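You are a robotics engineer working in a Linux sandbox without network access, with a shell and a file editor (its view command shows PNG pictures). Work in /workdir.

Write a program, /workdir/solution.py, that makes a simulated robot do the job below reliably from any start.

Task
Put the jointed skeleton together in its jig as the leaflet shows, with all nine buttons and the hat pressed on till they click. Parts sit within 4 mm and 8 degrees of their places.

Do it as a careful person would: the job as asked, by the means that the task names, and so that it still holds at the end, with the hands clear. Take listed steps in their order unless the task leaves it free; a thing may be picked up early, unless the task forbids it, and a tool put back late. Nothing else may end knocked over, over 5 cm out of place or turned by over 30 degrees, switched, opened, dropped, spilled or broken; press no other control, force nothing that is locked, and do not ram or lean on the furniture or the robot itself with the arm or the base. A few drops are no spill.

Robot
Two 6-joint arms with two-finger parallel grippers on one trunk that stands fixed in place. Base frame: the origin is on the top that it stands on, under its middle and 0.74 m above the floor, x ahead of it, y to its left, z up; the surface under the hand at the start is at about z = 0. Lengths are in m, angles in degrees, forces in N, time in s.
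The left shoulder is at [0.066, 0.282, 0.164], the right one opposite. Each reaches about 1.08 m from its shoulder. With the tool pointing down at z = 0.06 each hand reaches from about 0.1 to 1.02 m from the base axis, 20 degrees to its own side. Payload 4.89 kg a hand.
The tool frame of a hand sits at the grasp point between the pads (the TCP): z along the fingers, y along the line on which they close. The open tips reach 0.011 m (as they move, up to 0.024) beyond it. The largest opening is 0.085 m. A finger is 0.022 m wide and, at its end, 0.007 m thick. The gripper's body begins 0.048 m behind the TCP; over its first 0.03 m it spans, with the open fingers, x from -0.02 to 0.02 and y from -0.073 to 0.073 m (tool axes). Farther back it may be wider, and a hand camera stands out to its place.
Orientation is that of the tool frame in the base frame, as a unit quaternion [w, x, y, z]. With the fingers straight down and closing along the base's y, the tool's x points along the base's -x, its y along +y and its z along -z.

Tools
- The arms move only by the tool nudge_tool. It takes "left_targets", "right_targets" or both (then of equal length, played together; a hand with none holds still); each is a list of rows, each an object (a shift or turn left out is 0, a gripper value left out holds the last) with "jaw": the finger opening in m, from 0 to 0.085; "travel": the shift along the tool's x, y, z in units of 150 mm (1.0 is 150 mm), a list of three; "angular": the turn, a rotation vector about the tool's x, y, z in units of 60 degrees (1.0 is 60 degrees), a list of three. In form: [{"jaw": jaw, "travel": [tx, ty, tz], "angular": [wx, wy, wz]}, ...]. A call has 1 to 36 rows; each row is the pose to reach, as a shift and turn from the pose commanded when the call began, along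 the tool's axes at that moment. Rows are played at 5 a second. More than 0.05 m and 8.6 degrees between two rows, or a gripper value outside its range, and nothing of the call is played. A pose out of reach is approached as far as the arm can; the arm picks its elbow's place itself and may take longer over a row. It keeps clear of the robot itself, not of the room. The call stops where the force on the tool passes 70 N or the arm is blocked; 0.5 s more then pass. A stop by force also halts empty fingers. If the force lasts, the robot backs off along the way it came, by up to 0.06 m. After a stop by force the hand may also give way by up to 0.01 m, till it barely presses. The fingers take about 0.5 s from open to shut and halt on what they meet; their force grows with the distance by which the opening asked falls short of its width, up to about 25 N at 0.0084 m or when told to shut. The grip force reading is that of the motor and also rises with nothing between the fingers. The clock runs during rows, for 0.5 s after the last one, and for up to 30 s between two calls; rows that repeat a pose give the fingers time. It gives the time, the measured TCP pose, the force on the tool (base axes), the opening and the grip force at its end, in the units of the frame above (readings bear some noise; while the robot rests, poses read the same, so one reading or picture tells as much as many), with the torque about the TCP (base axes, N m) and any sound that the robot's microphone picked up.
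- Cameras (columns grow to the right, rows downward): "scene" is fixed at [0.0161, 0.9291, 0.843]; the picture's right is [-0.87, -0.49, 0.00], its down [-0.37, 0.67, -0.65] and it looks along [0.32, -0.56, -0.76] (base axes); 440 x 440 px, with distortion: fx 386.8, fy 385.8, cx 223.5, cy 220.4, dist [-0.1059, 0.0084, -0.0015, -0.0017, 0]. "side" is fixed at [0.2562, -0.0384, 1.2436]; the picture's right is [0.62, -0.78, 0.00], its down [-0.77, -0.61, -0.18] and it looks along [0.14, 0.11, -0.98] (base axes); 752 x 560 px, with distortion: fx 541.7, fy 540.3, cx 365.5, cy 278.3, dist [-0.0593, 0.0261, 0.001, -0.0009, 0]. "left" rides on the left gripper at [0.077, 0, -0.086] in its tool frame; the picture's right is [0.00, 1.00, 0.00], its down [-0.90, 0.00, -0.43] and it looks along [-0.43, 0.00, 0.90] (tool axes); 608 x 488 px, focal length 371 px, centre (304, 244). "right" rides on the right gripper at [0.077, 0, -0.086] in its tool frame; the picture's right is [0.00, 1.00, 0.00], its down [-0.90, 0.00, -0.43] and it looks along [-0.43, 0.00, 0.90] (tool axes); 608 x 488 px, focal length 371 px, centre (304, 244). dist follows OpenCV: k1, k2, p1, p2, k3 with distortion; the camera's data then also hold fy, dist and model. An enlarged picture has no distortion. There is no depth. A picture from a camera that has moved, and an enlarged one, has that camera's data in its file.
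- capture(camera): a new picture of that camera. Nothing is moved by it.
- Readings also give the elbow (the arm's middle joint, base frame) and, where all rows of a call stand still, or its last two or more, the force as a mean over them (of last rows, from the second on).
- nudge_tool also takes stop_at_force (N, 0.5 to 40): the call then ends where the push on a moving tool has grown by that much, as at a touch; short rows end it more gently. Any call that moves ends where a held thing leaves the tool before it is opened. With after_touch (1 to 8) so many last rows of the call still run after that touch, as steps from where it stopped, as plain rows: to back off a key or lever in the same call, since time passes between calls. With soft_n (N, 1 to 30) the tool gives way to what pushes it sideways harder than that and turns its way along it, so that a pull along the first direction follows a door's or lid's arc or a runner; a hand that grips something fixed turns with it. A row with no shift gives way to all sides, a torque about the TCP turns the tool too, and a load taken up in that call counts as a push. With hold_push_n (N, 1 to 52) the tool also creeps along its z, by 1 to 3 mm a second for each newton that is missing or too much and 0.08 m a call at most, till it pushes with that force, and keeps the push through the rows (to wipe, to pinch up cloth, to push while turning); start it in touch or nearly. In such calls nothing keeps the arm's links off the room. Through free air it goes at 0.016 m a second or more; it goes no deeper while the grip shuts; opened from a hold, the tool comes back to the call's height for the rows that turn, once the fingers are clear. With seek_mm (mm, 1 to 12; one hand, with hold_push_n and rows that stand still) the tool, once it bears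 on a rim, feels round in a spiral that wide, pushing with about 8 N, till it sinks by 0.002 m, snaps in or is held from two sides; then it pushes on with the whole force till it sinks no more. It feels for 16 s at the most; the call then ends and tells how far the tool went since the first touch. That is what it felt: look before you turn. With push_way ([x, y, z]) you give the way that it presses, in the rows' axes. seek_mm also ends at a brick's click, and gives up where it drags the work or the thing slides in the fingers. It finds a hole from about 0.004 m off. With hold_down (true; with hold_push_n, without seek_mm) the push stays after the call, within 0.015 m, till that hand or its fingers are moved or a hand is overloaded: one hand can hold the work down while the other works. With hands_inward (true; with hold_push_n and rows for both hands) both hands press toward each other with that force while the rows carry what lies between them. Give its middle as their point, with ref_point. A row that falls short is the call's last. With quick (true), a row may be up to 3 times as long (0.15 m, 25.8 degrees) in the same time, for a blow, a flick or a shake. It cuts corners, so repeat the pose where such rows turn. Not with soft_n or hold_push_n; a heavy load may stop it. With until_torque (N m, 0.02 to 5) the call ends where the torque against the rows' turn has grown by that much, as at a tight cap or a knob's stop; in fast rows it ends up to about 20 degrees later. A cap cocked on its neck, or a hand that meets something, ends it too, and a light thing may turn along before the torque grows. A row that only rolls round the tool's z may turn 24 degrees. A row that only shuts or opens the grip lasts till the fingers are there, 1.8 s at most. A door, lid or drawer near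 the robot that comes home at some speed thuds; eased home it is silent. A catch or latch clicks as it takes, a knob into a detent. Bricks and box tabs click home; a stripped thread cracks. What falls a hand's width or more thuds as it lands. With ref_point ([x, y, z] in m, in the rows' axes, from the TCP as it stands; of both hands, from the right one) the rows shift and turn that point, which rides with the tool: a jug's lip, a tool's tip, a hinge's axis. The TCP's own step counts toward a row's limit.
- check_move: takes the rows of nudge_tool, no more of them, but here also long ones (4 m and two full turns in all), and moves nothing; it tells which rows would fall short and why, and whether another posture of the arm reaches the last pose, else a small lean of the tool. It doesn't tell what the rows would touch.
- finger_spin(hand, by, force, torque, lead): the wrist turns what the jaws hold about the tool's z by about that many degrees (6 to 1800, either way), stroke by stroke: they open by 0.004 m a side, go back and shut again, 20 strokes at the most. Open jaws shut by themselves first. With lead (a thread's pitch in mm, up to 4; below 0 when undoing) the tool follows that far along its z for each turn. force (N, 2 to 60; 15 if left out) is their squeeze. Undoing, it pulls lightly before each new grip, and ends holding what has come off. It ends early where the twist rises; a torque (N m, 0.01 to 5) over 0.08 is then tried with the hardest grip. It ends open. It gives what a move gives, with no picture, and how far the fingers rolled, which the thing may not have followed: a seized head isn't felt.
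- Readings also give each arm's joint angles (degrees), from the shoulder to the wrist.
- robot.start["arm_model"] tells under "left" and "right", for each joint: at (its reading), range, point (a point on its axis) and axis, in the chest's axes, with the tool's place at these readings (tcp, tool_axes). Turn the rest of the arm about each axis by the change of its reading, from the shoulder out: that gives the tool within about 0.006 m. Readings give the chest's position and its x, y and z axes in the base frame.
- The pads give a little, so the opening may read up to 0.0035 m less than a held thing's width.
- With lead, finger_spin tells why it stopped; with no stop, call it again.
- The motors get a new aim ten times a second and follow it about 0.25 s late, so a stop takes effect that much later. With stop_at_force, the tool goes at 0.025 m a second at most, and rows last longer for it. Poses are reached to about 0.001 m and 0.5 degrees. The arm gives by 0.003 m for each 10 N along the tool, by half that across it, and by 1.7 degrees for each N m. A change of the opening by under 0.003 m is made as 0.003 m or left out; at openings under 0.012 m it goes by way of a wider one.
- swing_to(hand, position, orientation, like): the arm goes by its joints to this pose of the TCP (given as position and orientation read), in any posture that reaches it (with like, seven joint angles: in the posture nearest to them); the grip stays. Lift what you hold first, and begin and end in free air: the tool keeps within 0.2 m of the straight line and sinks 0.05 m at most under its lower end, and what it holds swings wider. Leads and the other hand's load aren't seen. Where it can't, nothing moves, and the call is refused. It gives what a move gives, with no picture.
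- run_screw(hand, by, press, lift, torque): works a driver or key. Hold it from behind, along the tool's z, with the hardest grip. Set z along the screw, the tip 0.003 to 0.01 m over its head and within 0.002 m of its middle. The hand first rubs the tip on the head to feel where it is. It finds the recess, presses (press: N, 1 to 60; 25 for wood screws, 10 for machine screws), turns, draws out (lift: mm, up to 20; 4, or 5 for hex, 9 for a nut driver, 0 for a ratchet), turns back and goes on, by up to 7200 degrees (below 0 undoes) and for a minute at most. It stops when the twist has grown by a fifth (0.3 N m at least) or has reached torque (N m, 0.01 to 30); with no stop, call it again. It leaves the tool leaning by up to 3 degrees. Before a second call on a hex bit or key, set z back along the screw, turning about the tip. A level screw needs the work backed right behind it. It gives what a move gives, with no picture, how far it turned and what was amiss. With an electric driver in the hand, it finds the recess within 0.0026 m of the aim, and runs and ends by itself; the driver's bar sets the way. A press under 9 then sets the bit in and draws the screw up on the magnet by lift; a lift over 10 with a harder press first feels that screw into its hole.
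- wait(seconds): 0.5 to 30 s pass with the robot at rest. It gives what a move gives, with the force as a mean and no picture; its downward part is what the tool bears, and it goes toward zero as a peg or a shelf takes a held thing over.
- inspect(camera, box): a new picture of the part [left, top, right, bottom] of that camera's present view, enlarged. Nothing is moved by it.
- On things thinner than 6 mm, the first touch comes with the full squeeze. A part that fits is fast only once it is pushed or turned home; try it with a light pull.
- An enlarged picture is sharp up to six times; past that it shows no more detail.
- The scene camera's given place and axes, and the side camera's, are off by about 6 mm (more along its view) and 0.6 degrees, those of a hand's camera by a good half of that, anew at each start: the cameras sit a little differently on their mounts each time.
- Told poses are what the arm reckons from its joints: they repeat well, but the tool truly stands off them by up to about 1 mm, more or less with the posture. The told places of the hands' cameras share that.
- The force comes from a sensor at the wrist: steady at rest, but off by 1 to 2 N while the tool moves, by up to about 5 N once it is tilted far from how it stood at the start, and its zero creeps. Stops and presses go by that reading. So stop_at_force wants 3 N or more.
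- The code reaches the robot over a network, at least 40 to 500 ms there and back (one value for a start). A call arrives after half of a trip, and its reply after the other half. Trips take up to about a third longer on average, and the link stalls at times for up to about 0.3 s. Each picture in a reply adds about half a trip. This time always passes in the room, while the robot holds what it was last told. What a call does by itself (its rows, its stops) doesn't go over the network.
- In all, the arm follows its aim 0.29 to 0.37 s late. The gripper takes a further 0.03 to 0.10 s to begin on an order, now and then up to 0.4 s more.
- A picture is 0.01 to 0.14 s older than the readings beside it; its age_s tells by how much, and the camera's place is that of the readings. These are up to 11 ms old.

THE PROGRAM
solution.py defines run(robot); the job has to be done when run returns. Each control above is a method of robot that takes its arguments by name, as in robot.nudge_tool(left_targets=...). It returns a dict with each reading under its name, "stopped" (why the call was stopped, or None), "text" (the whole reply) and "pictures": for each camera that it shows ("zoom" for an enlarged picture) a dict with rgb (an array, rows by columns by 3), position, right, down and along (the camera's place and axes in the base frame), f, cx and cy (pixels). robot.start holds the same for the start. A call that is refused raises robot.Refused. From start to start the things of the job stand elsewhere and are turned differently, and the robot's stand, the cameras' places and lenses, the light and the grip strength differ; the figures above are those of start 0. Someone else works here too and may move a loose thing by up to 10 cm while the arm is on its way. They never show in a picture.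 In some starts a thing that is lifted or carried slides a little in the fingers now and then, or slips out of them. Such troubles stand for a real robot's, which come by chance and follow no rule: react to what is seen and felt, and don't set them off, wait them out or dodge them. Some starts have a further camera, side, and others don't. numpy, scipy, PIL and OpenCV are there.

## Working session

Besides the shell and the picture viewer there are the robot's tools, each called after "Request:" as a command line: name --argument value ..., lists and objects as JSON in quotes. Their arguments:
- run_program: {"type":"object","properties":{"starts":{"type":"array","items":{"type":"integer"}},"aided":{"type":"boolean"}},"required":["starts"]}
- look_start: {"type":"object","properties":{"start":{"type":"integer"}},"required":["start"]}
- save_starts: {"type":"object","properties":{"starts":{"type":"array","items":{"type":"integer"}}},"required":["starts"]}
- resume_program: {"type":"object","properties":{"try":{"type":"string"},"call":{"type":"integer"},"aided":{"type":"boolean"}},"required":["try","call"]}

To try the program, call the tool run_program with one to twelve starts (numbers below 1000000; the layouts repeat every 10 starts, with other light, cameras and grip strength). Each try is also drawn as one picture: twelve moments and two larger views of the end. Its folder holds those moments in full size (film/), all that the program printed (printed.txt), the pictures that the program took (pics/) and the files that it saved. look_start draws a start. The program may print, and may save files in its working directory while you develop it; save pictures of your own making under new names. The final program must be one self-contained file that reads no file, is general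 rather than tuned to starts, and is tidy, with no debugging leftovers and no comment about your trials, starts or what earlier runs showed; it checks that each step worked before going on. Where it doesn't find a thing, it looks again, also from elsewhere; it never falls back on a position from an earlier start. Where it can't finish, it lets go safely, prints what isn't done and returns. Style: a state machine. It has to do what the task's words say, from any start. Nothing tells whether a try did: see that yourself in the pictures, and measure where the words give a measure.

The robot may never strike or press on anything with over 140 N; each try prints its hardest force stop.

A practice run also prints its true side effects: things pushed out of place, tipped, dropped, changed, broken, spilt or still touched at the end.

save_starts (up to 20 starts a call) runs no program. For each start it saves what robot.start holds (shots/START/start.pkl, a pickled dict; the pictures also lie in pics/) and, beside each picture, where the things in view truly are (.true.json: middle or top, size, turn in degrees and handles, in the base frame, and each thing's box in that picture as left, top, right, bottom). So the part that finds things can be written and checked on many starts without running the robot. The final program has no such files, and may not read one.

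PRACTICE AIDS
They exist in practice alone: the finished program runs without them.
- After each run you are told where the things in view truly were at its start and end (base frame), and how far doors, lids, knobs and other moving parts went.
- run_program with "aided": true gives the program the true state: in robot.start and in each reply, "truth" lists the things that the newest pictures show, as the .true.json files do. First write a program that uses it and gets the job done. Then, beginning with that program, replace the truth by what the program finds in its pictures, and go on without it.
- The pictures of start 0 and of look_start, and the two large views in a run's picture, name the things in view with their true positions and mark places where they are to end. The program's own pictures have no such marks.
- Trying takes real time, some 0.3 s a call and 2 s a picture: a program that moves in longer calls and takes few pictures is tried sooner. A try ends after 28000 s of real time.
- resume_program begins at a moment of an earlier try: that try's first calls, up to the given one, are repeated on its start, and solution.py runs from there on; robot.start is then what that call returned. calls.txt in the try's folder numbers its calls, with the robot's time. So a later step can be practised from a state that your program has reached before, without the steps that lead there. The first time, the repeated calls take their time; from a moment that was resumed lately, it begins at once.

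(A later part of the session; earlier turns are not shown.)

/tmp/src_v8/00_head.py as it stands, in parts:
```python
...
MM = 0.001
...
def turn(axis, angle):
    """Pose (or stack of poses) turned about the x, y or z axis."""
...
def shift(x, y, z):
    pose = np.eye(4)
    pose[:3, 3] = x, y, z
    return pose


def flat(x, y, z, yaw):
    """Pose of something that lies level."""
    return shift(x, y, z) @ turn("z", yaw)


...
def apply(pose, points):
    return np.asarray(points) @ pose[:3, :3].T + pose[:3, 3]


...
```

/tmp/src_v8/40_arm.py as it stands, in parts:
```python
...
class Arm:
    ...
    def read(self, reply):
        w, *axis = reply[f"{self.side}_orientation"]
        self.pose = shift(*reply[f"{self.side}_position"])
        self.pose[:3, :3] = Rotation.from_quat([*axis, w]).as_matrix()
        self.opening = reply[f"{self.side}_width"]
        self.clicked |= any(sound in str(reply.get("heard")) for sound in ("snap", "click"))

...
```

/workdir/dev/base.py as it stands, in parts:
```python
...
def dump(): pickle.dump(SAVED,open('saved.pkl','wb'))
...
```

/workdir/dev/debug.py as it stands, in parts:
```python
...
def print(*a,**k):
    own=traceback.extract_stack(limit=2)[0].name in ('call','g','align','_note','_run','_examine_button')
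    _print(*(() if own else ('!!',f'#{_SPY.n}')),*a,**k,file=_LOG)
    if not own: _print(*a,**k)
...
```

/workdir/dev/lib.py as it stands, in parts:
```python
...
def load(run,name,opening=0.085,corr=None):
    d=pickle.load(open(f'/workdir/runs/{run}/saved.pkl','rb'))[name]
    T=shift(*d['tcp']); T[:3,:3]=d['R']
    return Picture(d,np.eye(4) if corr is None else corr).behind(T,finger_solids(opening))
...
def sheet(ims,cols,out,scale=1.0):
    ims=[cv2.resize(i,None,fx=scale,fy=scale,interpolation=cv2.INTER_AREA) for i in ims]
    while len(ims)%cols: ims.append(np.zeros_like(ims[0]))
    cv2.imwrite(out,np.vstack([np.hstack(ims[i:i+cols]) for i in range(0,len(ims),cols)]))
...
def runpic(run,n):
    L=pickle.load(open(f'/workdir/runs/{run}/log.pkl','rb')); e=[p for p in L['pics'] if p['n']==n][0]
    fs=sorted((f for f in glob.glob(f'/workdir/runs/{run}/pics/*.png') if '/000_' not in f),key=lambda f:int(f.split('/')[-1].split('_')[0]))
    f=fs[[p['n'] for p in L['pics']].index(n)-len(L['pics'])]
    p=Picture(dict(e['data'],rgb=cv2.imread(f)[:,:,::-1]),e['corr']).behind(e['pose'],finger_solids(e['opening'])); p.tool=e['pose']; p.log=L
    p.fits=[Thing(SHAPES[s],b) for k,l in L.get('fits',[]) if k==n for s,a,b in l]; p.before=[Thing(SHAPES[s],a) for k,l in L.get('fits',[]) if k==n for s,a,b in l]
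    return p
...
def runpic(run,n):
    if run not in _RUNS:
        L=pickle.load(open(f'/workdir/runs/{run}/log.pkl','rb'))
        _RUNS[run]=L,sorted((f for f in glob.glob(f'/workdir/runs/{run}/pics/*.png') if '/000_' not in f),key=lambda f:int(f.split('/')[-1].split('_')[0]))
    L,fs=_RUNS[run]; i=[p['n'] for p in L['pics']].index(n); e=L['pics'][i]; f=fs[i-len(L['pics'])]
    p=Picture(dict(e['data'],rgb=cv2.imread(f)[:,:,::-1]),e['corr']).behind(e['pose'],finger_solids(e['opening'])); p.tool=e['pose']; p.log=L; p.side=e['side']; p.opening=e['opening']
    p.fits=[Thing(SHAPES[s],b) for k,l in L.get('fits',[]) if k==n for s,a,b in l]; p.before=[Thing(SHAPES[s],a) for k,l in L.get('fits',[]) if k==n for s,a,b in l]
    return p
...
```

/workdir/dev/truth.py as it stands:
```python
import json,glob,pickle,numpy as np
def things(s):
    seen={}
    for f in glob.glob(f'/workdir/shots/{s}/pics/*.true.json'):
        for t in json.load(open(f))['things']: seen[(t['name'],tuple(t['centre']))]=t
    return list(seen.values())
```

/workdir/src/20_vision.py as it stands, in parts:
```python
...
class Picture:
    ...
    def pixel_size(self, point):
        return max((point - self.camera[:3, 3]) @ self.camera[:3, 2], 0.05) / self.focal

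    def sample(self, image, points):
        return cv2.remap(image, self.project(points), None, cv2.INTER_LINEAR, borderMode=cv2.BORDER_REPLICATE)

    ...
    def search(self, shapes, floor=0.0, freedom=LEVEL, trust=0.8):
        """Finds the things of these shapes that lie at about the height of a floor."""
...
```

```bash
cd /workdir && cat src/10_parts.py src/50_grips.py src/55_table.py
```

```text
# ---------------------------------------------------------------- the parts

PLATE, PEG_TOP, JIG_TOP = 8 * MM, 22 * MM, 8.9 * MM
COMPASS = turn("z", np.arange(0, 360, 2.0))[:, :2, 0]


def pair(u, v, radius):
    return [(u, v, radius), (-u, v, radius)]


class Shape:
    """A flat part, drawn as a union of convex hulls of circles (u, v, radius), with its origin on its underside."""

    def __init__(self, name, hulls, tint="pale", height=PLATE, pegs=(), peg_top=PEG_TOP, symmetry=1, printed=False,
                 lean=np.eye(4)):
        self.name, self.tint, self.height, self.symmetry = name, tint, height, symmetry
        self.wall = 0 if printed else height
        self.rest = np.eye(4)                             # how it lies on the table
        self.turned = None                                # if that's the wrong way up, the pose from which it tips right
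        self.hulls = [np.array(hull, float) * MM for hull in hulls]
        self.bounds = [(hull[:, :2] @ COMPASS.T + hull[:, 2:]).max(0) for hull in self.hulls]
        self.pegs = np.array([(u * MM, v * MM, peg_top) for u, v in pegs]).reshape(-1, 3)
        self.top = peg_top if pegs else height
        rims = [self.rim_of(hull) for hull in self.hulls]
        self.solids = [prism(points[::2], 0, height) for points, _ in rims]
        self.solids += [prism(peg[:2] + 3.2 * MM * COMPASS[::20], height, peg_top) for peg in self.pegs]
        points, normals = (np.concatenate(column) for column in zip(*rims))
        outer = np.sort(self.hull_gaps(points), 0)[1:].min(0, initial=1.0) > 0.6 * MM
        outer &= points[:, 0] * lean[2, 0] < 0.08        # of a leaning board only the foot is looked for
        self.rim = apply(lean, np.c_[points[outer], np.full(outer.sum(), height)])
        self.normals = apply(lean, np.c_[normals[outer], np.zeros(outer.sum())])
        self.tangents = np.cross(self.normals, lean[:3, 2])
        self.level = self.rim[:, 2] < height + 0.01
        self.middle = (self.rim[self.level].min(0) + self.rim[self.level].max(0)) / 2
        self.radius = np.linalg.norm(self.rim[self.level] - self.middle, axis=1).max()

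    @staticmethod
    def rim_of(hull):
        """Points a millimetre apart round a hull, and their outward normals."""
        farthest = hull[(hull[:, :2] @ COMPASS.T + hull[:, 2:]).argmax(0)]
        corners = farthest[:, :2] + farthest[:, 2:] * COMPASS
        corners = np.r_[corners, corners[:1]]
        run = np.r_[0, np.cumsum(np.linalg.norm(np.diff(corners, axis=0), axis=1))]
        steps = np.linspace(0, run[-1], round(run[-1] / MM), endpoint=False)
        points = np.stack([np.interp(steps, run, corners[:, i]) for i in (0, 1)], 1)
        along = np.roll(points, -1, 0) - np.roll(points, 1, 0)
        return points, along[:, ::-1] * (1, -1) / np.linalg.norm(along, axis=1, keepdims=True)

    def hull_gaps(self, points):
        reach = points[..., :2] @ COMPASS.T
        return np.array([(reach - bound).max(-1) for bound in self.bounds])

    def gap(self, points):
        """How far points of the part's own frame lie outside its outline (below 0: inside)."""
        return self.hull_gaps(points).min(0)


def prism(points, low, high):
    return np.concatenate([np.c_[points, np.full(len(points), z)] for z in (low, high)])


def link_bone(name, length):
    ends = [[(0, length / 2, 11)], [(0, -length / 2, 11)]]
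    return Shape(name, ends + [[(0, length / 2, 6.85), (0, -length / 2, 6.85)]], symmetry=2)


def shin_bone(name, toe):
    return Shape(name, [[(0, 0, 11)], [(0, 0, 6.8), (0, -67, 6.8)], [(0, -69, 9), (toe, -73, 5.5)]], pegs=[(0, 0)])


def pivot_on_end(bone, angle):
    """A bone's pose when its peg's end is lifted while the other end stays on the table."""
    end = shift(0, bone.rim[:, 1].min(), 0)
    return end @ turn("x", angle) @ inverse(end)


def back_of(bone):
    """The same bone as it lies upside down, propped up by its peg."""
    back = Shape(f"back of the {bone.name}", [hull * (-1, 1, 1) / MM for hull in bone.hulls])
    back.rest = pivot_on_end(back, 10)
    back.turned = pivot_on_end(bone, 70) @ shift(0, 0, PLATE) @ turn("y", 180)
    return back


RIB_CAGE = Shape(
    "rib cage",
    [[(0, 0, 11)], [(46, -22, 11)], [(-46, -22, 11)], [(0, -8, 8), (0, -120, 8)],
     pair(37, -21, 6) + pair(34.6, -57.4, 6) + pair(16, -71, 13), pair(28, -127, 11) + pair(23, -116, 6) + [(0, -132, 10)]],
    pegs=[(0, 0), (46, -22), (-46, -22), (28, -127), (-28, -127)])
FOREARM = Shape(
    "forearm",
    [[(0, 0, 11)], [(0, 0, 6.8), (0, -55, 6.8)], [(0, -60, 11.5)], [(0, -79, 3.5), (0, -60, 5)]]
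    + [[(14.1 * s, -72.6, 3.1), (8.1 * s, -60.5, 3.1)] for s in (1, -1)]
    + [[(6.9 * s, -77.6, 3.3), (4 * s, -60.5, 5)] for s in (1, -1)],
    pegs=[(0, 0)])
LEFT_SHIN, RIGHT_SHIN = shin_bone("left shin", -26), shin_bone("right shin", 26)
UPPER_ARM, THIGH = link_bone("upper arm", 66), link_bone("thigh", 82)
SKULL = Shape("skull", [[(0, 0, 11)], [(0, 0, 7), (0, 20, 7)], [(0, 50, 27)] + pair(7.7, 23.1, 8.3)],
              pegs=[(0, 68)], peg_top=14 * MM)
HAT = Shape("hat", [pair(24, -2, 4.2), pair(15, 2, 0.1) + pair(16.9, 29.9, 0.1)], tint="purple")
BUTTON = Shape("button", [[(0, 0, 8)]], tint="orange", height=9.3 * MM, symmetry=360)
BUTTON_BODY = MM * np.concatenate([np.c_[radius * COMPASS[::6], np.full(30, z)]      # about its middle, the hole below
                                   for radius, z in ((7.3, -5.8), (8, -5), (8, 3.5), (4.5, 5), (0, 5.8))])
TOPPLED_BUTTON = Shape("toppled button", [[(0, 0, 8)]], tint="orange", height=16 * MM)      # its top points along v
UPTURNED_BUTTON = Shape("upturned button", [[(0, 0, 8)]], tint="orange", height=11.6 * MM)
TOPPLED_BUTTON.turned = UPTURNED_BUTTON.turned = shift(0, 0, 8 * MM) @ turn("x", 80) @ shift(0, 0, -8 * MM)
KIT = {RIB_CAGE: 1, FOREARM: 2, LEFT_SHIN: 1, RIGHT_SHIN: 1, UPPER_ARM: 2, THIGH: 2, SKULL: 1, BUTTON: 9, HAT: 1}
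BACKS = {bone: back_of(bone) for bone in (FOREARM, LEFT_SHIN, RIGHT_SHIN)}      # the narrow ones can roll over in a fall


def slot(u, v, yaw):
    return flat(u * MM, v * MM, JIG_TOP, yaw)


SLOTS = {                                               # the places printed on the jig; sides as the leaflet shows them
    "rib cage": (RIB_CAGE, slot(0, 0, 0)),
    "left forearm": (FOREARM, slot(-95, -66.3, -8)), "right forearm": (FOREARM, slot(95, -66.3, 14)),
    "left shin": (LEFT_SHIN, slot(-52, -205.4, 6)), "right shin": (RIGHT_SHIN, slot(52, -205.4, -6))}
JOINTS = {                                              # the part that bears a joint's peg, and which of its pegs
    "neck": ("rib cage", 0), "left shoulder": ("rib cage", 2), "right shoulder": ("rib cage", 1),
    "left elbow": ("left forearm", 0), "right elbow": ("right forearm", 0),
    "left hip": ("rib cage", 4), "right hip": ("rib cage", 3),
    "left knee": ("left shin", 0), "right knee": ("right shin", 0)}
LINKS = {f"{side} {shape.name}": (shape, f"{side} {upper}", f"{side} {lower}")
         for shape, upper, lower in ((UPPER_ARM, "shoulder", "elbow"), (THIGH, "hip", "knee")) for side in ("left", "right")}
STEPS = {**{name: entry[0] for name, entry in (SLOTS | LINKS).items()}, "skull": SKULL,
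         **{f"{joint} button": BUTTON for joint in JOINTS}, "hat": HAT}


def jig_print(*names):
    hulls = [np.c_[apply(SLOTS[name][1], hull * (1, 1, 0))[:, :2], hull[:, 2]] for name in names for hull in SLOTS[name][0].hulls]
    return Shape("jig", [hull / MM for hull in hulls], height=JIG_TOP, printed=True)


JIG, PRINTS = jig_print(*SLOTS), {name: jig_print(name) for name in SLOTS}
PINS = {RIB_CAGE: [(0, 14), (14, 0), (45, -46), (42, -127), (0, -145), (31, 50)],      # in pairs about each slot
        FOREARM: [(0, 14), (14, -3), (10, -42)],
        **dict.fromkeys((LEFT_SHIN, RIGHT_SHIN), [(0, 14), (14, -4), (10, -50)])}
JIG_PLATE = Shape("jig's plate", [pair(135, 125, 0.5) + pair(135, -313, 0.5)], height=JIG_TOP, peg_top=JIG_TOP + PLATE,
                  pegs=[apply(pose, (side * u * MM, v * MM, 0))[:2] / MM
                        for shape, pose in SLOTS.values() for u, v in PINS[shape] for side in (1, -1)])

LEAFLET_WIDTH, LEAFLET_HEIGHT, LEAFLET_SLOPE = 0.426, 0.305, 60
LEAFLET = Shape("leaflet", [[(x / MM, y / MM, 0.1) for x in (0, LEAFLET_HEIGHT) for y in (-LEAFLET_WIDTH / 2, LEAFLET_WIDTH / 2)]],
                height=2 * MM, printed=True, lean=turn("y", -LEAFLET_SLOPE))
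LEAFLET.solids = [np.r_[apply(turn("y", -LEAFLET_SLOPE), LEAFLET.solids[0]), LEAFLET.solids[0] * (0.62, 1, 1)]]


@dataclass(eq=False)
class Thing:
    shape: Shape
    pose: np.ndarray
    match: float = 1.0                                  # how much of its outline in view a picture confirmed
    share: float = 1.0                                  # how much of its outline was in view
    askew: bool = False                                 # it doesn't lie flat on the table
    looks: int = 0                                      # how often it has been examined since it was found

    @property
    def trust(self):
        return self.match * self.share ** 0.4

    @property
    def upside_down(self):
        return self.shape.turned is not None

    @property
    def middle(self):
        return apply(self.pose, self.shape.middle)

    def gap(self, points):
        return self.shape.gap(apply(inverse(self.pose), points))

    def overlaps(self, other):
        return (self.gap(other.outline) < MM).mean() > 0.25

    @property
    def outline(self):
        return apply(self.pose, self.shape.rim[::4])

    @property
    def extent(self):
        return (self.outline[:, :2] @ COMPASS.T).max(0)


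# ---------------------------------------------------------------- ways to hold the parts

PLAY = 3.5 * MM                                           # between a part and each open finger
FINGER = MM * np.array([(0, 7), (5, 12), (10, 13), (15, 13.5), (20, 14), (27, 15)])      # from the tip up, and how thick there


@dataclass(eq=False)
class Grip:
    hold: np.ndarray                                      # the tool's pose in the part's frame
    place: tuple                                          # where in the part's drawing it pinches
    width: float
    direct: bool                                          # the part need not be taken anew for what comes next
    cost: float

    @property
    def opening(self):
        return self.width + 2 * PLAY

    @property
    def fingers(self):
        """Points on the ends of the open fingers, in the part's frame."""
        tip, inner = tip_at(self.opening), self.opening / 2
        return apply(self.hold, [(x, side * (inner + out), tip - up) for x in (-0.011, 0, 0.011) for side in (1, -1)
                                 for up, thickness in FINGER for out in (0, thickness)])


def grips_at(u, v, directions, width, direct=False, height=1.5, cost=0.0):
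    """Grips that pinch a part at a place of its drawing, upright or, to get it out of a corner, leaning."""
    grips = []
    for direction in directions:
        for yaw in (direction - 90, direction + 90):
            for lean in (0, -15, 15, -30, 30, -45, 45):
                corner = 0.011 * np.sin(np.radians(abs(lean)))
                pinch = -0.011 * np.sign(lean) * min(abs(lean) / 40, 0.9)
                hold = flat(u * MM, v * MM, height * MM + corner - abs(pinch) * corner / 0.011, yaw) @ turn("y", lean) @ DOWN
                hold = hold @ shift(-pinch, 0, -tip_at(width * MM))
                grips.append(Grip(hold, (u * MM, v * MM), width * MM, direct and not lean, cost + abs(lean) / 10))
    return grips


def button_grips(directions, width, direct=False, height=3):
    """For a button that lies close to something, they include grips with only a corner of the fingers."""
    grips = grips_at(0, 0, directions, width, direct, height)
    return grips + [replace(grip, hold=grip.hold @ shift(way, 0, 0), direct=False, cost=1)
                    for grip in grips if not grip.cost for way in (7 * MM, -7 * MM)]


def peg_grips(shape):
    return [grip for peg in shape.pegs for grip in grips_at(*peg[:2] / MM, range(0, 180, 30), 6, height=9.5, cost=4)]


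def link_grips(half):
    shaft = grips_at(0, 0, [0], 13.7, True) + [grip for v in (9, -9) for grip in grips_at(0, v, [0], 13.7, cost=1)]
    return shaft + [grip for end in (1, -1) for direction in (0, 28, -28)
                    for grip in grips_at(-7 * end * np.sin(np.radians(direction)), end * (half + 7 * np.cos(np.radians(direction))),
                                         [direction], 22, cost=3)]


RIGHTING = Grip(flat(0, 0, 6.5 * MM, -90) @ turn("y", -30) @ DOWN @ shift(0, 0, -tip_at(16 * MM)), (0, 0), 16 * MM, True, 0)
GRIPS = {
    RIB_CAGE: grips_at(0, -97, [0], 16, True) + peg_grips(RIB_CAGE),
    FOREARM: grips_at(0, -24.5, [0], 13.6, True) + grips_at(0, -36, [0], 13.6, cost=1) + peg_grips(FOREARM),
    UPPER_ARM: link_grips(33),
    THIGH: link_grips(41),
    SKULL: grips_at(0, 0, [0], 22, True) + grips_at(0, 46, [0, 26, -26], 54, cost=1),
    HAT: grips_at(0, 12, [90], 36.2, True) + grips_at(0, 19, [0], 33.5, cost=2),
    BUTTON: button_grips(range(0, 180, 15), 16, True),
    TOPPLED_BUTTON: [RIGHTING, *button_grips([0], 16, height=4), *button_grips([90], 11.6, height=4)],
    UPTURNED_BUTTON: [RIGHTING, *button_grips(range(0, 180, 15), 16, height=4)],
}
GRIPS.update({shin: grips_at(0, -28, [0], 13.6, True) + grips_at(0, -44, [0], 13.6, cost=1) + peg_grips(shin)
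              for shin in (LEFT_SHIN, RIGHT_SHIN)})
GRIPS.update({back: [replace(grip, direct=grip.hold[1, 2] < -0.6 and grip.hold[2, 0] < 0) for grip in GRIPS[bone] if grip.width > 0.01]
              for bone, back in BACKS.items()})           # to be turned over, it is held leaning far towards its peg


# ---------------------------------------------------------------- what lies on the table

class Table:
    """What is known of the jig, the parts that lie about and the parts that are fitted."""

    def __init__(self):
        self.jig = None
        self.loose = []
        self.fitted = {}                                  # by their steps
        self.vacated = []                                 # parts as they lay before they were taken
        self.extent = np.zeros(len(COMPASS))              # how far the table is known to reach, in each direction

    @property
    def plate(self):
        return Thing(JIG_PLATE, self.jig)

    @property
    def things(self):
        return [*self.loose, *self.fitted.values()]

    def lying(self, shape):
        shapes = (shape, TOPPLED_BUTTON, UPTURNED_BUTTON) if shape is BUTTON else (shape, BACKS.get(shape))
        return [thing for thing in self.loose if thing.shape in shapes]

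    @property
    def complete(self):
        shapes = Counter(thing.shape for thing in self.things)
        return all(shapes[shape] >= count for shape, count in KIT.items())

    def note(self, picture, shapes=KIT):
        """Adds the things that a picture shows lying flat on the table."""
        found = picture.behind_things(self.fitted.values()).search(shapes)
        self.loose = distinct([thing for thing in found if self.plate.gap(thing.outline).min() > -4 * MM] + self.loose)
        for thing in (self.plate, *self.loose):
            self.extent = np.maximum(self.extent, thing.extent)

    def note_stray(self, picture, shape):
        """Adds a part that has come to lie on the jig, askew on something else, or upside down."""
        shapes = [shape, BACKS[shape]] if shape in BACKS else [shape]
        alike = [thing for thing in self.things if thing.shape.tint in (shape.tint, HAT.tint)]
        apart = [thing for thing in alike if thing is not self.fitted.get("rib cage")]
        passes = [(alike, 0.55 if shape is BUTTON else 0.7)]
        for known, trust in passes + [(apart, 0.8)] * (apart != alike):               # on the rib cage it shows by its shadow
            masked = picture.behind_things(known)
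            found = [thing for floor in (0.005, 0.015, 0.025) for thing in masked.search(shapes, floor, ASKEW, trust)]
            for thing in distinct([thing for thing in found if self.believable(masked, thing)]):
                self.loose.append(replace(thing, askew=True))
                return

    def believable(self, picture, thing):
        """Tells a stray part from a print on the jig, and from other things of a like outline."""
        if not -3 * MM < thing.middle[2] - thing.shape.height < 0.04 or thing.upside_down and tilt_of(thing.pose) < 6:
            return False
        inside = apply(thing.pose, thing.shape.rim - 3 * MM * thing.shape.normals)
        off_print = picture.behind(self.jig, JIG.solids).shows(inside[None]).mean() > 0.4
        return picture.has_colour(thing) or thing.shape is not BUTTON and thing.trust > 0.9 and off_print

    def sights(self, picture):
        """What a picture may show of the prints and the fitted bones, each with what lies above it masked."""
        sights = []
        things = [*self.fitted.values(), *(Thing(shape, self.jig) for name, shape in PRINTS.items() if name not in self.fitted)]
        for layer in (3, 2, 1, 0):
            level = [thing for thing in things if round(thing.pose[2, 3] / PLATE) == layer]
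            sights += [(picture, thing) for thing in level if layer < 3]
            picture = picture.behind_things(level)
        return sights

    def offset(self, picture):
        """Where the assembly is in a picture, as a motion from where it is noted."""
        motion, match, _ = align(self.sights(picture), np.array([1, 1, 0.4, 1, 1, 4]) * MM, 2.5 * MM)
        return motion if match > 0.5 else np.eye(4)

    def remeasure(self, picture):
        """Notes anew just where each fitted bone lies. One that has come out of its place is to be fitted again."""
        picture = picture.behind_things(self.loose)
        offset, steps = self.offset(picture), {thing: step for step, thing in self.fitted.items()}
        linked = {JOINTS[joint][0] for link in LINKS if link in self.fitted for joint in LINKS[link][1:]}
        for masked, thing in self.sights(picture):
            seen = masked.fit_or_askew(thing.shape, offset @ thing.pose, SEATED, 2.5 * MM)
            if seen.askew and seen.trust > 0.85 and steps[thing] in SLOTS.keys() - linked:
                del self.fitted[steps[thing]]
                self.loose.append(seen)
            elif seen.match < 0.5 < seen.share:
                del self.fitted[steps[thing]]
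            elif seen.trust > 0.7 and not seen.askew:
                thing.pose = levelled(inverse(offset) @ seen.pose, thing.pose[2, 3])

    def peg(self, joint):
        part, index = JOINTS[joint]
        return apply(self.fitted[part].pose, self.fitted[part].shape.pegs[index])[:2]

    def seats(self, step):
        """The poses, all as good as each other, in which a step's part is to end."""
        if step in SLOTS:
            return [self.jig @ SLOTS[step][1]]
        if step in LINKS:
            upper, lower = (self.peg(joint) for joint in LINKS[step][1:])
            yaw = np.degrees(np.arctan2(*(upper - lower)[::-1]))
            return [flat(*(upper + lower) / 2, JIG_TOP + PLATE, yaw + side) for side in (90, -90)]
        if step == "skull":
            head = apply(self.jig, (0, 0.049, 0))[:2] - self.peg("neck")
            return [flat(*self.peg("neck"), JIG_TOP + PLATE, np.degrees(np.arctan2(head[1], head[0])) - 90)]
        if step == "hat":
            return [self.fitted["skull"].pose @ shift(*SKULL.pegs[0, :2], PLATE)]
        return [flat(*self.peg(step.removesuffix(" button")), JIG_TOP + 2.05 * PLATE, yaw) for yaw in range(0, 360, 30)]

    def crowding(self, thing, grips):
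        """How far the open fingers stay from everything else, for each grip."""
        points = apply(thing.pose, np.array([grip.fingers for grip in grips]))
        gaps = np.minimum(points[..., 2] + 2 * MM, 0.02)
        for other in [*self.things, self.plate]:
            if other is not thing and other.gap(thing.middle) < thing.shape.radius + 0.06:
                over = points[..., 2] - other.pose[2, 3] - other.shape.height
                gaps = np.minimum(gaps, np.maximum(other.gap(points), over + 2 * MM))
                for peg in apply(other.pose, other.shape.pegs):
                    beside = np.linalg.norm((points - peg)[..., :2], axis=-1) - 6 * MM
                    gaps = np.minimum(gaps, np.maximum(beside, points[..., 2] - peg[2] + 2 * MM))
        return gaps.min(1)

    def has_room(self, things, margin):
        """Those of some things at one place that lie within what is known of the table, and clear of all else."""
        middle, radius = things[0].middle, things[0].shape.radius
        others = [other for other in (self.plate, *self.loose) if other.gap(middle) < radius + margin]
        return [thing for thing in things if (thing.extent < self.extent + radius / 3).all()
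                and all(other.gap(thing.outline).min() > margin for other in others)]

    def free_spots(self, shape, near):
        """For each open place on the table, the nearest first, the ways in which a part can lie there."""
        places = [(x, y) for x in np.arange(0.14, 0.69, 0.03) for y in np.arange(-0.66, 0.67, 0.03)
                  if np.hypot(x - BASE[0], abs(y) - BASE[1]) > 0.25
                  and all(np.linalg.norm(thing.middle[:2] - (x, y)) > 0.04 for thing in self.vacated if thing.shape is shape)]
        centred = shift(*-shape.middle[:2], 0) @ shape.rest
        for margin in (0.03, 0.016):
            for x, y in sorted(places, key=lambda place: np.linalg.norm(place - near[:2, 3])):
                things = [Thing(shape, flat(x, y, 0, yaw_of(near) + yaw) @ centred) for yaw in range(0, 360, 45)]
                if things := self.has_room(things, margin):
                    yield things
        for thing in self.vacated:
            if thing.shape is shape and self.has_room([thing], 2 * MM):
                yield [replace(thing, looks=0)]
```

```bash
cd /workdir && cat dev/t_hole.py dev/t_hole2.py dev/t_turns.py dev/stress.py dev/debug.py
```

```text
exec(open('/workdir/dev/lib.py').read())
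import os
rows=[]
for r in sorted(glob.glob('/workdir/runs/04[0-9]_start*')):
    run=os.path.basename(r); lines=open(r+'/log.txt').read().split('\n'); seen=[]
    for i,l in enumerate(lines):
        m=re.search(r'@(\d+) .*button: \w+ at \(([-\d.]+),([-\d.]+),([-\d.]+) y([-\d.]+) .*offers=3 lean=30',l)
        if not m: continue
        x,y,z,yaw=map(float,m.groups()[1:]); key=(round(x/8),round(y/8),round(yaw/40))
        if key in seen: continue
        seen.append(key)
        L=pickle.load(open(r+'/log.pkl','rb')); n=min(p['n'] for p in L['pics'] if p['n']>int(m.group(1)))
        rows.append((run,n,flat(x*MM,y*MM,z*MM,yaw)))
ims=[]
for run,n,pose in rows:
    p=runpic(run,n); face=pose@shift(0,5.5*MM,8*MM)@turn('x',-90)
    def score(face):
        rings=np.array([apply(face,np.c_[radius*MM*COMPASS,np.zeros(len(COMPASS))]) for radius in (2,4.6)])
        a,b=np.log(p.sample(p.rgb[...,0],rings)+10); return np.mean(b-a),np.percentile(b-a,25)
    s=[score(face@shift(u*MM,v*MM,0)) for u in (-1.5,0,1.5) for v in (-1.5,0,1.5)]
    im=draw(p,[],labels=False); c=p.project(face[:3,3]).astype(int)
    for rad in (2,4.6):
        for u in p.project(apply(face,np.c_[rad*MM*COMPASS[::6],np.zeros(30)])): im[int(u[1]),int(u[0])]=(0,255,0)
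    im=cv2.getRectSubPix(im,(150,150),tuple(map(float,c))); cv2.putText(im,f'{run[-2:]}:{n}',(2,12),0,0.42,(0,255,255),1); cv2.putText(im,'%.2f %.2f %.2f'%(s[4][0],*np.max(s,0)),(2,145),0,0.45,(0,255,255),1); ims.append(im)
sheet(ims,8,'/tmp/g.png',1.2)
exec(open('/workdir/dev/lib.py').read())
import os
runs=[os.path.basename(r) for r in sorted(glob.glob('/workdir/runs/0[34]*_start*')) if os.path.exists(r+'/log.pkl') and int(os.path.basename(r)[:3]) in (32,36,38,40,41)]
out=[]
for run,n,l in cases(runs,'(approach|examine_button|examine)/button'):
    m=float(re.search(r'match=([\d.]+)',l).group(1))
    if m<0.9: continue
    p=runpic(run,n); face=p.fits[0].pose@shift(0,0,11*MM)
    centres = np.array([(u, v) for u in (-1.5, 0, 1.5) for v in (-1.5, 0, 1.5)])[:, None]
    rings = [np.pad(MM * (centres + radius * COMPASS), ((0, 0), (0, 0), (0, 1))) for radius in (2, 4.6)]
    inner, outer = (np.log(p.sample(p.rgb[..., 0], apply(face, ring)) + 10) for ring in rings)
    out.append((np.percentile(outer - inner, 25, axis=1).max(),run,n))
print(len(out)); print([(round(float(a),3),b[-5:],c) for a,b,c in sorted(out)[::-1][:14]])
v=np.array(sorted(set((round(float(a),3),b[-5:],c) for a,b,c in out),reverse=True))[:,0].astype(float); print(v[:30], np.median(v))
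exec(open('/workdir/dev/lib.py').read())
import os
ims=[]
for r in sorted(glob.glob(f'/workdir/runs/{sys.argv[1]}_start*')):
    run=os.path.basename(r); lines=open(r+'/log.txt').read().split('\n')
    for i,l in enumerate(lines):
        if 'turn_over ->' not in l: continue
        before=next(x for x in lines[i::-1] if 'BUTTON ->' in x); n=int(re.search(r'pic#(\d+)',before).group(1))
        plan=next(x for x in lines[i::-1] if x.startswith('['))
        after=next((x for x in lines[i+1:] if 'BUTTON ->' in x or 'sight/' in x or '!!' in x),'')
        k=lambda x:'TOP' if 'toppled' in x else 'UP' if 'upturned' in x else 'ok' if 'sight' in x or "'button'" in x else x[:40]
        grasp=next(x for x in lines[i::-1] if '[6]' in x or '[3]' in x and False); gi=lines.index(grasp)
        print(run[-2:],n,k(before),'->',k(after),lines[gi+1].strip()[:12],re.search(r'w=[\d.]+',lines[i-1]).group(0) if 'w=' in lines[i-1] else '')
        if k(before)=='TOP' and k(after)!='ok':
            L=pickle.load(open(r+'/log.pkl','rb')); n=max(p['n'] for p in L['pics'] if p['n']<=n)
            p=runpic(run,n); im=cv2.resize(draw(p,[],labels=False),(608,488))[124:364,184:424].copy(); cv2.putText(im,f'{run[-2:]}:{n} {k(after)}',(2,14),0,0.5,(0,255,255),1); ims.append(im)
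if ims: sheet(ims,min(6,len(ims)),'/tmp/g.png')

# ================================================================ practice drops
_carry=Job.carry; _DROPPED=set(); _RNG=[]
def carry(self):
    r=_carry(self)
    if not _RNG: _RNG.append(np.random.default_rng(int(abs(self.table.jig[0,3])*1e7)%100000))
    rng=_RNG[0]
    if self.step in _DROPPED: return r
    _DROPPED.add(self.step)
    if rng.random()>(0.6 if self.shape is BUTTON else 0.0): return r
    arm=self.arm; here=arm.aim
    for _ in range(10):
        way=np.r_[COMPASS[rng.integers(180)],0]; at=rng.uniform(0.0,0.09)
        poses=[shift(*way*(at+0.03*(2-i)))@here for i in range(5)]
        if self.spare(arm,np.array(poses),self.plan.idle,self.load)>0.004: break
    else: return r
    arm.follow(arm.line(poses[0],0.02))
    t=arm.targets(poses[1:]); t[f'{arm.side}_targets'][1]['jaw']=min(arm.opening+0.012,0.085)
    arm.read(self.robot.nudge_tool(**t)); arm.aim=arm.pose
    raise Setback('PRACTICE DROP')
Job.carry=carry


# ================================================================ DEBUG LAYER
import pickle, time, traceback
np.set_printoptions(suppress=True, precision=2, linewidth=200)
_LOG=open('log.txt','w',buffering=1); _print=print
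def print(*a,**k):
    own=traceback.extract_stack(limit=2)[0].name in ('call','g','align','_note','_run','_examine_button')
    _print(*(() if own else ('!!',f'#{_SPY.n}')),*a,**k,file=_LOG)
    if not own: _print(*a,**k)
_T0=time.time(); _N=[0]; _PICS=[]; _FITS=[]
def _p(pose): return f"({pose[0,3]*1e3:.1f},{pose[1,3]*1e3:.1f},{pose[2,3]*1e3:.1f} y{yaw_of(pose):.1f} t{min(tilt_of(pose),180-tilt_of(pose)):.1f})"
class _Spy:
    def __init__(s, r): s._r=r; s.start=r.start; s.Refused=r.Refused; s.n=0; s.clock=0
    def __getattr__(s, name):
        def call(**kw):
            if s.n>1500 or time.time()-_T0>3600: raise SystemError('debug guard')
            s.n+=1; o=getattr(s._r,name)(**kw)
            if name in ('capture','inspect'):
                _N[0]=s.n; return o
            if name=='check_move':
                if 'every row' not in o['text']: print(f"    #{s.n} check: {len(list(kw.values())[0])} rows: {o['text'][:150]}")
                return o
            side='left' if 'left_targets' in kw or kw.get('hand')=='left' else 'right'
            opts={k:v for k,v in kw.items() if 'targets' not in k}
            extra={k:v for k,v in o.items() if k not in ('head pan, tilt','text','pictures','stopped','clock','chest position','chest axes') and not k.startswith(('left','right','stopped','hardest press','stops so far'))}
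            if 'out of reach' in o['text']: print('    #%d'%s.n,[l for l in o['text'].split('\n') if 'out of reach' in l][0][:200])
            if opts or extra or o.get('stopped') or VERBOSE:
                st=(o.get('stopped') or ''); st='STOP' if 'as much as was asked' in st else st[:200]
                print(f"    #{s.n} {side[0]} n={len(kw.get(side+'_targets',[]))} {list(opts.values())} -> p={np.array(o.get(side+'_position'))*1e3} F={o.get(side+'_contact_force')} w={o.get(side+'_width')} {extra or ''} {st}")
            s.clock=o.get('clock'); return o
        return call
VERBOSE=False
def _wrap_state(name):
    f=getattr(Job,name)
    def g(self,*a):
        if name=='choose':
            T=self.table
            _STATES[_SPY.n]=dict(jig=T.jig,leaflet=self.room.leaflet,wall=self.room.wall,extent=T.extent,side=self.arm.side,loose=[(t.shape.name,t.pose,t.match,t.share,t.askew) for t in T.loose],fitted={k:t.pose for k,t in T.fitted.items()},corr={k:a.correction for k,a in self.arms.items()},aim={k:a.aim for k,a in self.arms.items()},mount={k:a.mount for k,a in self.arms.items()})
            n0=_SPY.n
        r=f(self,*a)
        if name=='choose' and r==self.approach:
            p=self.plan; print(f"[{_SPY.clock}s @{n0} {time.time()-_T0:.0f}s] {self.step}: {p.arm.side} at {_p(p.thing.pose)} offers={p.offers} lean={180-tilt_of(p.grip.hold):.0f} w={p.grip.width*1e3:.0f} idle={p.idle[0]} cost={p.cost:.1f}{' ASKEW' if p.thing.askew else ''}")
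        if name=='survey':
            print('survey',_SPY.clock,f'{time.time()-_T0:.0f}s','jig',_p(self.table.jig),'leaflet',_p(self.room.leaflet),'wall',self.room.wall,[(a.side,untwist(a.correction)*1e3) for a in self.arms.values()])
            print('  counts',{k.name:len(self.table.lying(k)) for k in KIT if len(self.table.lying(k))!=KIT[k]} or 'complete')
        if name in ('search','press','set_aside','recover','measure','look_nearby','turn_over','make_room'): print(f'  #{_SPY.n} {name} ->',r.__name__)
        if name=='insert': print(f'    insert done, clicked={self.arm.clicked}')
        return r
    g.__name__=name; setattr(Job,name,g)
_STATES={}
for _n in ('choose','survey','set_aside','recover','search','press','measure','look_nearby','turn_over','make_room'): _wrap_state(_n)
_align=align
def align(sights,freedom,reach):
    r=_align(sights,freedom,reach); fr=traceback.extract_stack(limit=5); who=[f.name for f in fr[:-1]]
    if not {'search','calibrate','<listcomp>','<genexpr>','note_stray'}&set(who) and not ('remeasure' in who and 'fit_or_askew' in who):
        mid=np.mean([t.middle for _,t in sights],0); d=untwist(r[0]); R=_PICS[-1]['pose'][:3,:3]
        print(f"    pic#{_N[0]} {who[-2]}/{sights[0][1].shape.name if who[-1]=='fit' else 'assembly'}: d={(apply(r[0],mid)-mid)@R*1e3} rot={np.degrees(d[3:])@R} match={r[1]:.2f} share={r[2]:.2f}")
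        _FITS.append((_N[0],[(next((k+' print' for k,v in PRINTS.items() if v is t.shape),t.shape.name),t.pose,r[0]@t.pose) for _,t in sights]))
    return r
_dev=Arm.develop
def _develop(self,data):
    _PICS.append(dict(n=_N[0],side=self.side,pose=self.pose,opening=self.opening,corr=self.correction,data={k:v for k,v in data.items() if k!='rgb'})); return _dev(self,data)
Arm.develop=_develop
_eb=Job.examine_button
def _examine_button(self,picture,thing):
    r=_eb(self,picture,thing)
    if r is None or r.askew or thing.askew: print(f"    pic#{_N[0]} BUTTON ->",r and (r.shape.name,_p(r.pose),r.askew))
    return r
Job.examine_button=_examine_button
_feel=Arm.feel
def _note(self,goal,force,*a):
    _feel(self,goal,force,*a); print(f"       short {self.short_of(goal)*1e3:.1f} side {(inverse(self.pose)@goal)[:2,3]*1e3}")
Arm.feel=_note
_PREPARE=None
def run(robot): _run(robot)
def _run(robot):
    global _SPY
    _SPY=_Spy(robot)
    try: (_PREPARE(_SPY) if _PREPARE else Job(_SPY)).run()
    finally:
        print('END clock',_SPY.clock,'calls',_SPY.n,'pics',len(_PICS),f'{time.time()-_T0:.0f}s')
        pickle.dump(dict(states=_STATES,pics=_PICS,fits=_FITS),open('log.pkl','wb'))
```

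```bash
cd /workdir && cat dev/lib.py | head -50 && cat > dev/t_hole3.py <<'EOF'
exec(open('/workdir/dev/lib.py').read())
import os
rows=[]
for r in sorted(glob.glob('/workdir/runs/04[0-9]_start*')):
    run=os.path.basename(r); lines=open(r+'/log.txt').read().split('\n'); seen=[]
    if not os.path.exists(r+'/log.pkl'): continue
    L=pickle.load(open(r+'/log.pkl','rb'))
    for i,l in enumerate(lines):
        m=re.search(r'@(\d+) .*button: \w+ at \(([-\d.]+),([-\d.]+),([-\d.]+) y([-\d.]+) .*offers=3 lean=30',l)
        if not m: continue
        x,y,z,yaw=map(float,m.groups()[1:]); key=(round(x/8),round(y/8),round(yaw/40))
        if key in seen: continue
        seen.append(key)
        kind=next((q for q in lines[i::-1] if 'BUTTON ->' in q),'')
        if 'toppled' not in kind: continue
        n=min(p['n'] for p in L['pics'] if p['n']>int(m.group(1)))
        rows.append((run,n,flat(x*MM,y*MM,z*MM,yaw)))
out=[]
for run,n,pose in rows:
    p=runpic(run,n); face=pose@shift(0,5.5*MM,8*MM)@turn('x',-90)
    g=np.stack(np.meshgrid(np.arange(-12,12.01,0.2),np.arange(-12,12.01,0.2)),-1)*MM
    out.append((run,n,p.sample(p.rgb,apply(face,np.dstack([g,0*g[...,0]]))),p.pixel_size(face[:3,3])))
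pickle.dump(out,open('/tmp/holes.pkl','wb'))
ims=[]
for k,(run,n,im,ps) in enumerate(out):
    im=np.uint8(np.clip(im,0,255))[...,::-1].copy(); cv2.putText(im,f'{k}',(2,12),0,0.45,(0,255,255),1); ims.append(im)
print(len(ims),np.mean([o[3] for o in out]))
sheet(ims,12,'/tmp/g.png',1.0)
EOF
python3 dev/t_hole3.py
```

```text
import glob,sys,pickle,time
sys.path.insert(0,'/workdir/dev')
from truth import things as truth_things
for f in sorted(glob.glob('/workdir/src/*.py')):
    exec(compile(open(f).read(),f,'exec'))
def load(run,name,opening=0.085,corr=None):
    d=pickle.load(open(f'/workdir/runs/{run}/saved.pkl','rb'))[name]
    T=shift(*d['tcp']); T[:3,:3]=d['R']
    return Picture(d,np.eye(4) if corr is None else corr).behind(T,finger_solids(opening))
def draw(p,things,scale=1,labels=True):
    im=np.uint8(p.rgb[:,:,::-1]*(1-0.35*p.hidden[...,None])+p.hidden[...,None]*(0,60,0)).copy()
    im=cv2.resize(im,None,fx=scale,fy=scale,interpolation=cv2.INTER_CUBIC)
    for t in things:
        for u in (p.project(apply(t.pose,t.shape.rim[::2]))+0.5)*scale-0.5:
            if 0<=u[0]<im.shape[1]-1 and 0<=u[1]<im.shape[0]-1: im[int(u[1]+.5),int(u[0]+.5)]=(0,255,0) if t.shape.name!='jig' else (255,255,0)
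        if labels:
            u=p.project(t.middle)*scale; cv2.putText(im,f'{t.shape.name[:5]} {t.match:.2f}',(int(u[0]),int(u[1])),0,0.45,(0,0,255),1,cv2.LINE_AA)
    return im
def sheet(ims,cols,out,scale=1.0):
    ims=[cv2.resize(i,None,fx=scale,fy=scale,interpolation=cv2.INTER_AREA) for i in ims]
    while len(ims)%cols: ims.append(np.zeros_like(ims[0]))
    cv2.imwrite(out,np.vstack([np.hstack(ims[i:i+cols]) for i in range(0,len(ims),cols)]))
SHAPES={s.name:s for s in [*KIT,*BACKS.values(),TOPPLED_BUTTON,UPTURNED_BUTTON,JIG,LEAFLET]}|{k+' print':v for k,v in PRINTS.items()}
def runpic(run,n):
    L=pickle.load(open(f'/workdir/runs/{run}/log.pkl','rb')); e=[p for p in L['pics'] if p['n']==n][0]
    fs=sorted((f for f in glob.glob(f'/workdir/runs/{run}/pics/*.png') if '/000_' not in f),key=lambda f:int(f.split('/')[-1].split('_')[0]))
    f=fs[[p['n'] for p in L['pics']].index(n)-len(L['pics'])]
    p=Picture(dict(e['data'],rgb=cv2.imread(f)[:,:,::-1]),e['corr']).behind(e['pose'],finger_solids(e['opening'])); p.tool=e['pose']; p.log=L
    p.fits=[Thing(SHAPES[s],b) for k,l in L.get('fits',[]) if k==n for s,a,b in l]; p.before=[Thing(SHAPES[s],a) for k,l in L.get('fits',[]) if k==n for s,a,b in l]
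    return p
_RUNS={}
def runpic(run,n):
    if run not in _RUNS:
        L=pickle.load(open(f'/workdir/runs/{run}/log.pkl','rb'))
        _RUNS[run]=L,sorted((f for f in glob.glob(f'/workdir/runs/{run}/pics/*.png') if '/000_' not in f),key=lambda f:int(f.split('/')[-1].split('_')[0]))
    L,fs=_RUNS[run]; i=[p['n'] for p in L['pics']].index(n); e=L['pics'][i]; f=fs[i-len(L['pics'])]
    p=Picture(dict(e['data'],rgb=cv2.imread(f)[:,:,::-1]),e['corr']).behind(e['pose'],finger_solids(e['opening'])); p.tool=e['pose']; p.log=L; p.side=e['side']; p.opening=e['opening']
    p.fits=[Thing(SHAPES[s],b) for k,l in L.get('fits',[]) if k==n for s,a,b in l]; p.before=[Thing(SHAPES[s],a) for k,l in L.get('fits',[]) if k==n for s,a,b in l]
    return p
import re
def cases(runs,pattern):
    for run in runs:
        for l in open(f'/workdir/runs/{run}/log.txt'):
            m=re.search(r'pic#(\d+) '+pattern,l)
            if m: yield run,int(m.group(1)),l.strip()
R19=['019_start%d'%s for s in (0,22,3,34,25,6,27,28,9)]
73 0.00015567257959540285
```

View /tmp/g.png

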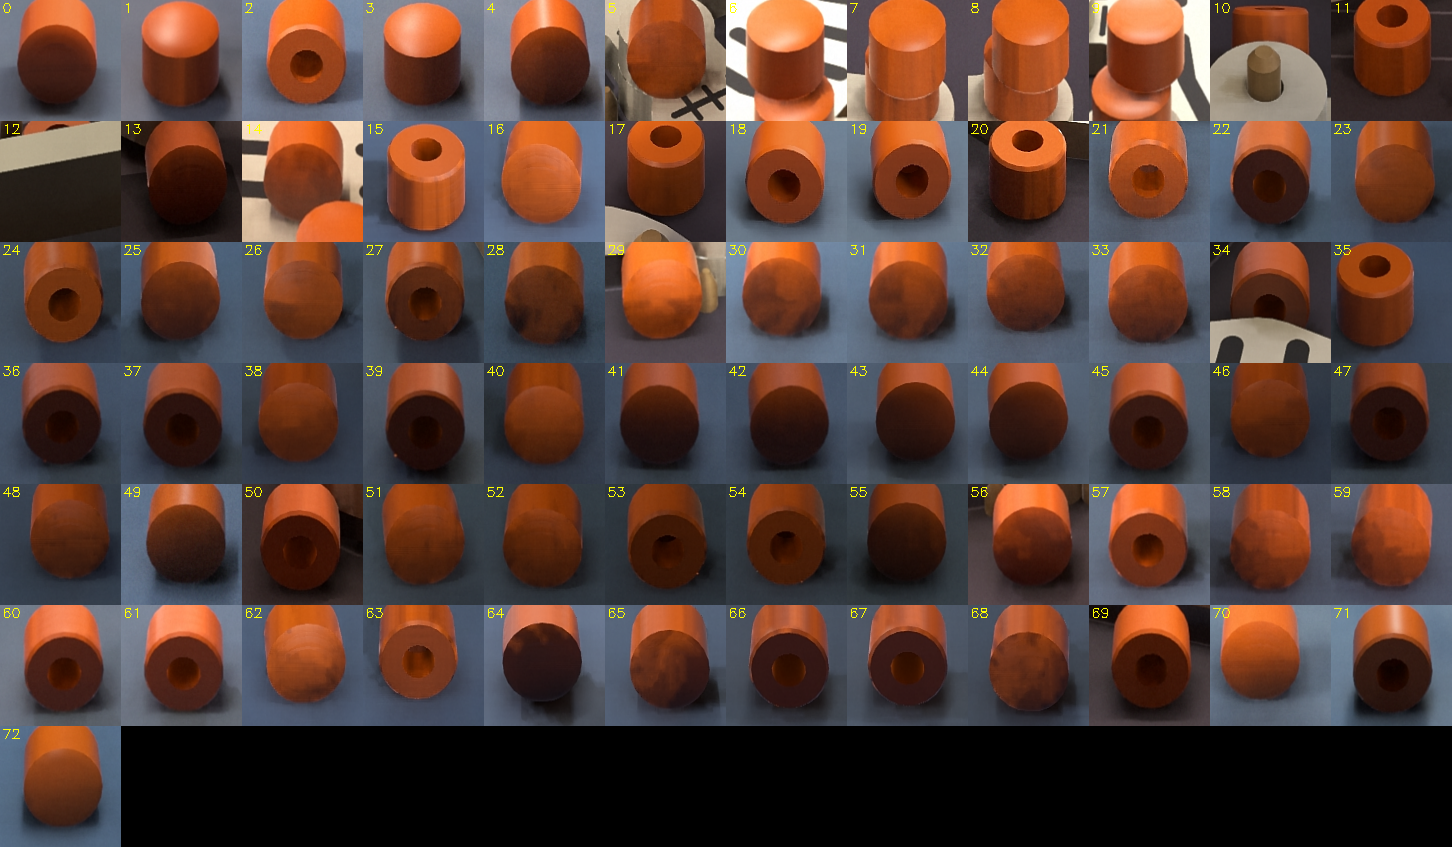

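```bash
cd /workdir && cat > /tmp/h.py <<'EOF'
import pickle,numpy as np,cv2
D=pickle.load(open('/tmp/holes.pkl','rb'))
H=[2,18,19,21,22,24,27,36,37,39,45,47,50,53,54,57,60,61,63,66,67,69,71]
N=[0,4,5,13,14,16,23,25,26,28,29,30,31,32,33,38,40,41,42,43,44,46,48,49,51,52,55,56,58,59,62,64,65,68,70,72]
a=np.radians(np.arange(0,360,2.0)); C=np.c_[np.cos(a),np.sin(a)]
def rings(im,radii,step=0.5,lim=1.5):
    cs=np.array([(u,v) for u in np.arange(-lim,lim+.01,step) for v in np.arange(-lim,lim+.01,step)])[:,None]
    return [cv2.remap(im,np.float32((cs+r*C+12)/0.2),None,cv2.INTER_LINEAR) for r in radii]
def test(name,f):
    h=np.array([f(D[i][2]) for i in H]); n=np.array([f(D[i][2]) for i in N])
    print(name,'holes',np.round(np.sort(h)[:4],3),[H[i] for i in np.argsort(h)[:2]],'domes',np.round(np.sort(n)[::-1][:4],3),[N[i] for i in np.argsort(-n)[:2]],'ratio %.2f'%(h.min()/n.max()),'34: %.3f'%f(D[34][2]))
for off in (3,10):
  for r in ((2,4.6),(2.5,4),(2.7,3.8)):
    for q in (25,50):
        def blue(im):
            i,o=rings(np.log(im+off),r); return np.percentile((o-i)[...,2],q,axis=1).max()
        def anyc(im):
            i,o=rings(np.log(im+off),r); return np.percentile(np.abs(o-i).max(-1),q,axis=1).max()
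        def green(im):
            i,o=rings(np.log(im+off),r); return np.percentile((o-i)[...,1],q,axis=1).max()
        def best(im):
            i,o=rings(np.log(im+off),r); return np.percentile((o-i).max(-1),q,axis=1).max()
        for nm,f in (('blue',blue),('best',best)): test(f'{nm} off{off} r{r} q{q}',f)
EOF
python3 /tmp/h.py
```

```text
blue off3 r(2, 4.6) q25 holes [0.728 0.922 1.074 1.087] [50, 53] domes [0.047 0.045 0.031 0.029] [48, 70] ratio 15.49 34: 2.031
best off3 r(2, 4.6) q25 holes [0.728 0.992 1.089 1.102] [50, 53] domes [0.136 0.099 0.09  0.088] [70, 14] ratio 5.36 34: 2.031
blue off3 r(2, 4.6) q50 holes [0.883 1.038 1.17  1.174] [50, 53] domes [0.187 0.172 0.119 0.119] [13, 29] ratio 4.73 34: 2.110
best off3 r(2, 4.6) q50 holes [0.884 1.079 1.194 1.203] [50, 53] domes [0.29  0.248 0.221 0.218] [70, 13] ratio 3.05 34: 2.110
blue off3 r(2.5, 4) q25 holes [0.625 0.875 1.001 1.048] [50, 53] domes [0.025 0.02  0.016 0.015] [51, 70] ratio 24.95 34: 1.560
best off3 r(2.5, 4) q25 holes [0.626 0.924 1.014 1.06 ] [50, 53] domes [0.067 0.06  0.055 0.054] [70, 46] ratio 9.28 34: 1.560
blue off3 r(2.5, 4) q50 holes [0.783 0.994 1.153 1.173] [50, 53] domes [0.081 0.079 0.074 0.073] [51, 13] ratio 9.71 34: 2.048
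best off3 r(2.5, 4) q50 holes [0.783 1.035 1.156 1.202] [50, 53] domes [0.184 0.179 0.13  0.118] [70, 13] ratio 4.26 34: 2.048
blue off3 r(2.7, 3.8) q25 holes [0.636 0.813 0.98  0.995] [50, 53] domes [0.011 0.01  0.007 0.007] [70, 48] ratio 55.96 34: 0.308
best off3 r(2.7, 3.8) q25 holes [0.636 0.844 0.997 1.006] [50, 53] domes [0.071 0.05  0.047 0.041] [70, 55] ratio 8.94 34: 0.310
blue off3 r(2.7, 3.8) q50 holes [0.799 0.968 1.146 1.156] [50, 53] domes [0.159 0.064 0.064 0.063] [13, 51] ratio 5.04 34: 1.929
best off3 r(2.7, 3.8) q50 holes [0.799 1.046 1.148 1.156] [50, 53] domes [0.185 0.129 0.096 0.092] [13, 70] ratio 4.33 34: 1.929
blue off10 r(2, 4.6) q25 holes [0.296 0.399 0.483 0.483] [50, 53] domes [0.036 0.034 0.024 0.02 ] [70, 48] ratio 8.26 34: 1.136
best off10 r(2, 4.6) q25 holes [0.316 0.437 0.539 0.547] [50, 53] domes [0.118 0.085 0.077 0.075] [70, 14] ratio 2.67 34: 1.136
blue off10 r(2, 4.6) q50 holes [0.376 0.446 0.522 0.534] [50, 53] domes [0.142 0.093 0.091 0.089] [29, 13] ratio 2.65 34: 1.174
best off10 r(2, 4.6) q50 holes [0.391 0.486 0.6   0.69 ] [50, 53] domes [0.274 0.2   0.189 0.151] [70, 48] ratio 1.43 34: 1.174
blue off10 r(2.5, 4) q25 holes [0.255 0.376 0.464 0.464] [50, 53] domes [0.017 0.016 0.011 0.011] [51, 70] ratio 14.85 34: 0.935
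best off10 r(2.5, 4) q25 holes [0.267 0.412 0.48  0.49 ] [50, 53] domes [0.058 0.049 0.044 0.041] [70, 46] ratio 4.61 34: 0.935
blue off10 r(2.5, 4) q50 holes [0.322 0.427 0.515 0.522] [50, 53] domes [0.057 0.055 0.052 0.05 ] [70, 51] ratio 5.64 34: 1.148
best off10 r(2.5, 4) q50 holes [0.331 0.464 0.566 0.572] [50, 53] domes [0.163 0.114 0.106 0.095] [70, 48] ratio 2.04 34: 1.148
blue off10 r(2.7, 3.8) q25 holes [0.256 0.363 0.453 0.456] [50, 53] domes [0.009 0.007 0.005 0.005] [70, 48] ratio 28.27 34: 0.258
best off10 r(2.7, 3.8) q25 holes [0.257 0.383 0.468 0.477] [50, 53] domes [0.056 0.038 0.037 0.035] [70, 48] ratio 4.59 34: 0.268
blue off10 r(2.7, 3.8) q50 holes [0.334 0.418 0.515 0.52 ] [50, 53] domes [0.079 0.054 0.05  0.047] [13, 16] ratio 4.21 34: 1.104
best off10 r(2.7, 3.8) q50 holes [0.337 0.47  0.548 0.556] [50, 53] domes [0.12  0.105 0.086 0.079] [70, 13] ratio 2.82 34: 1.104
```

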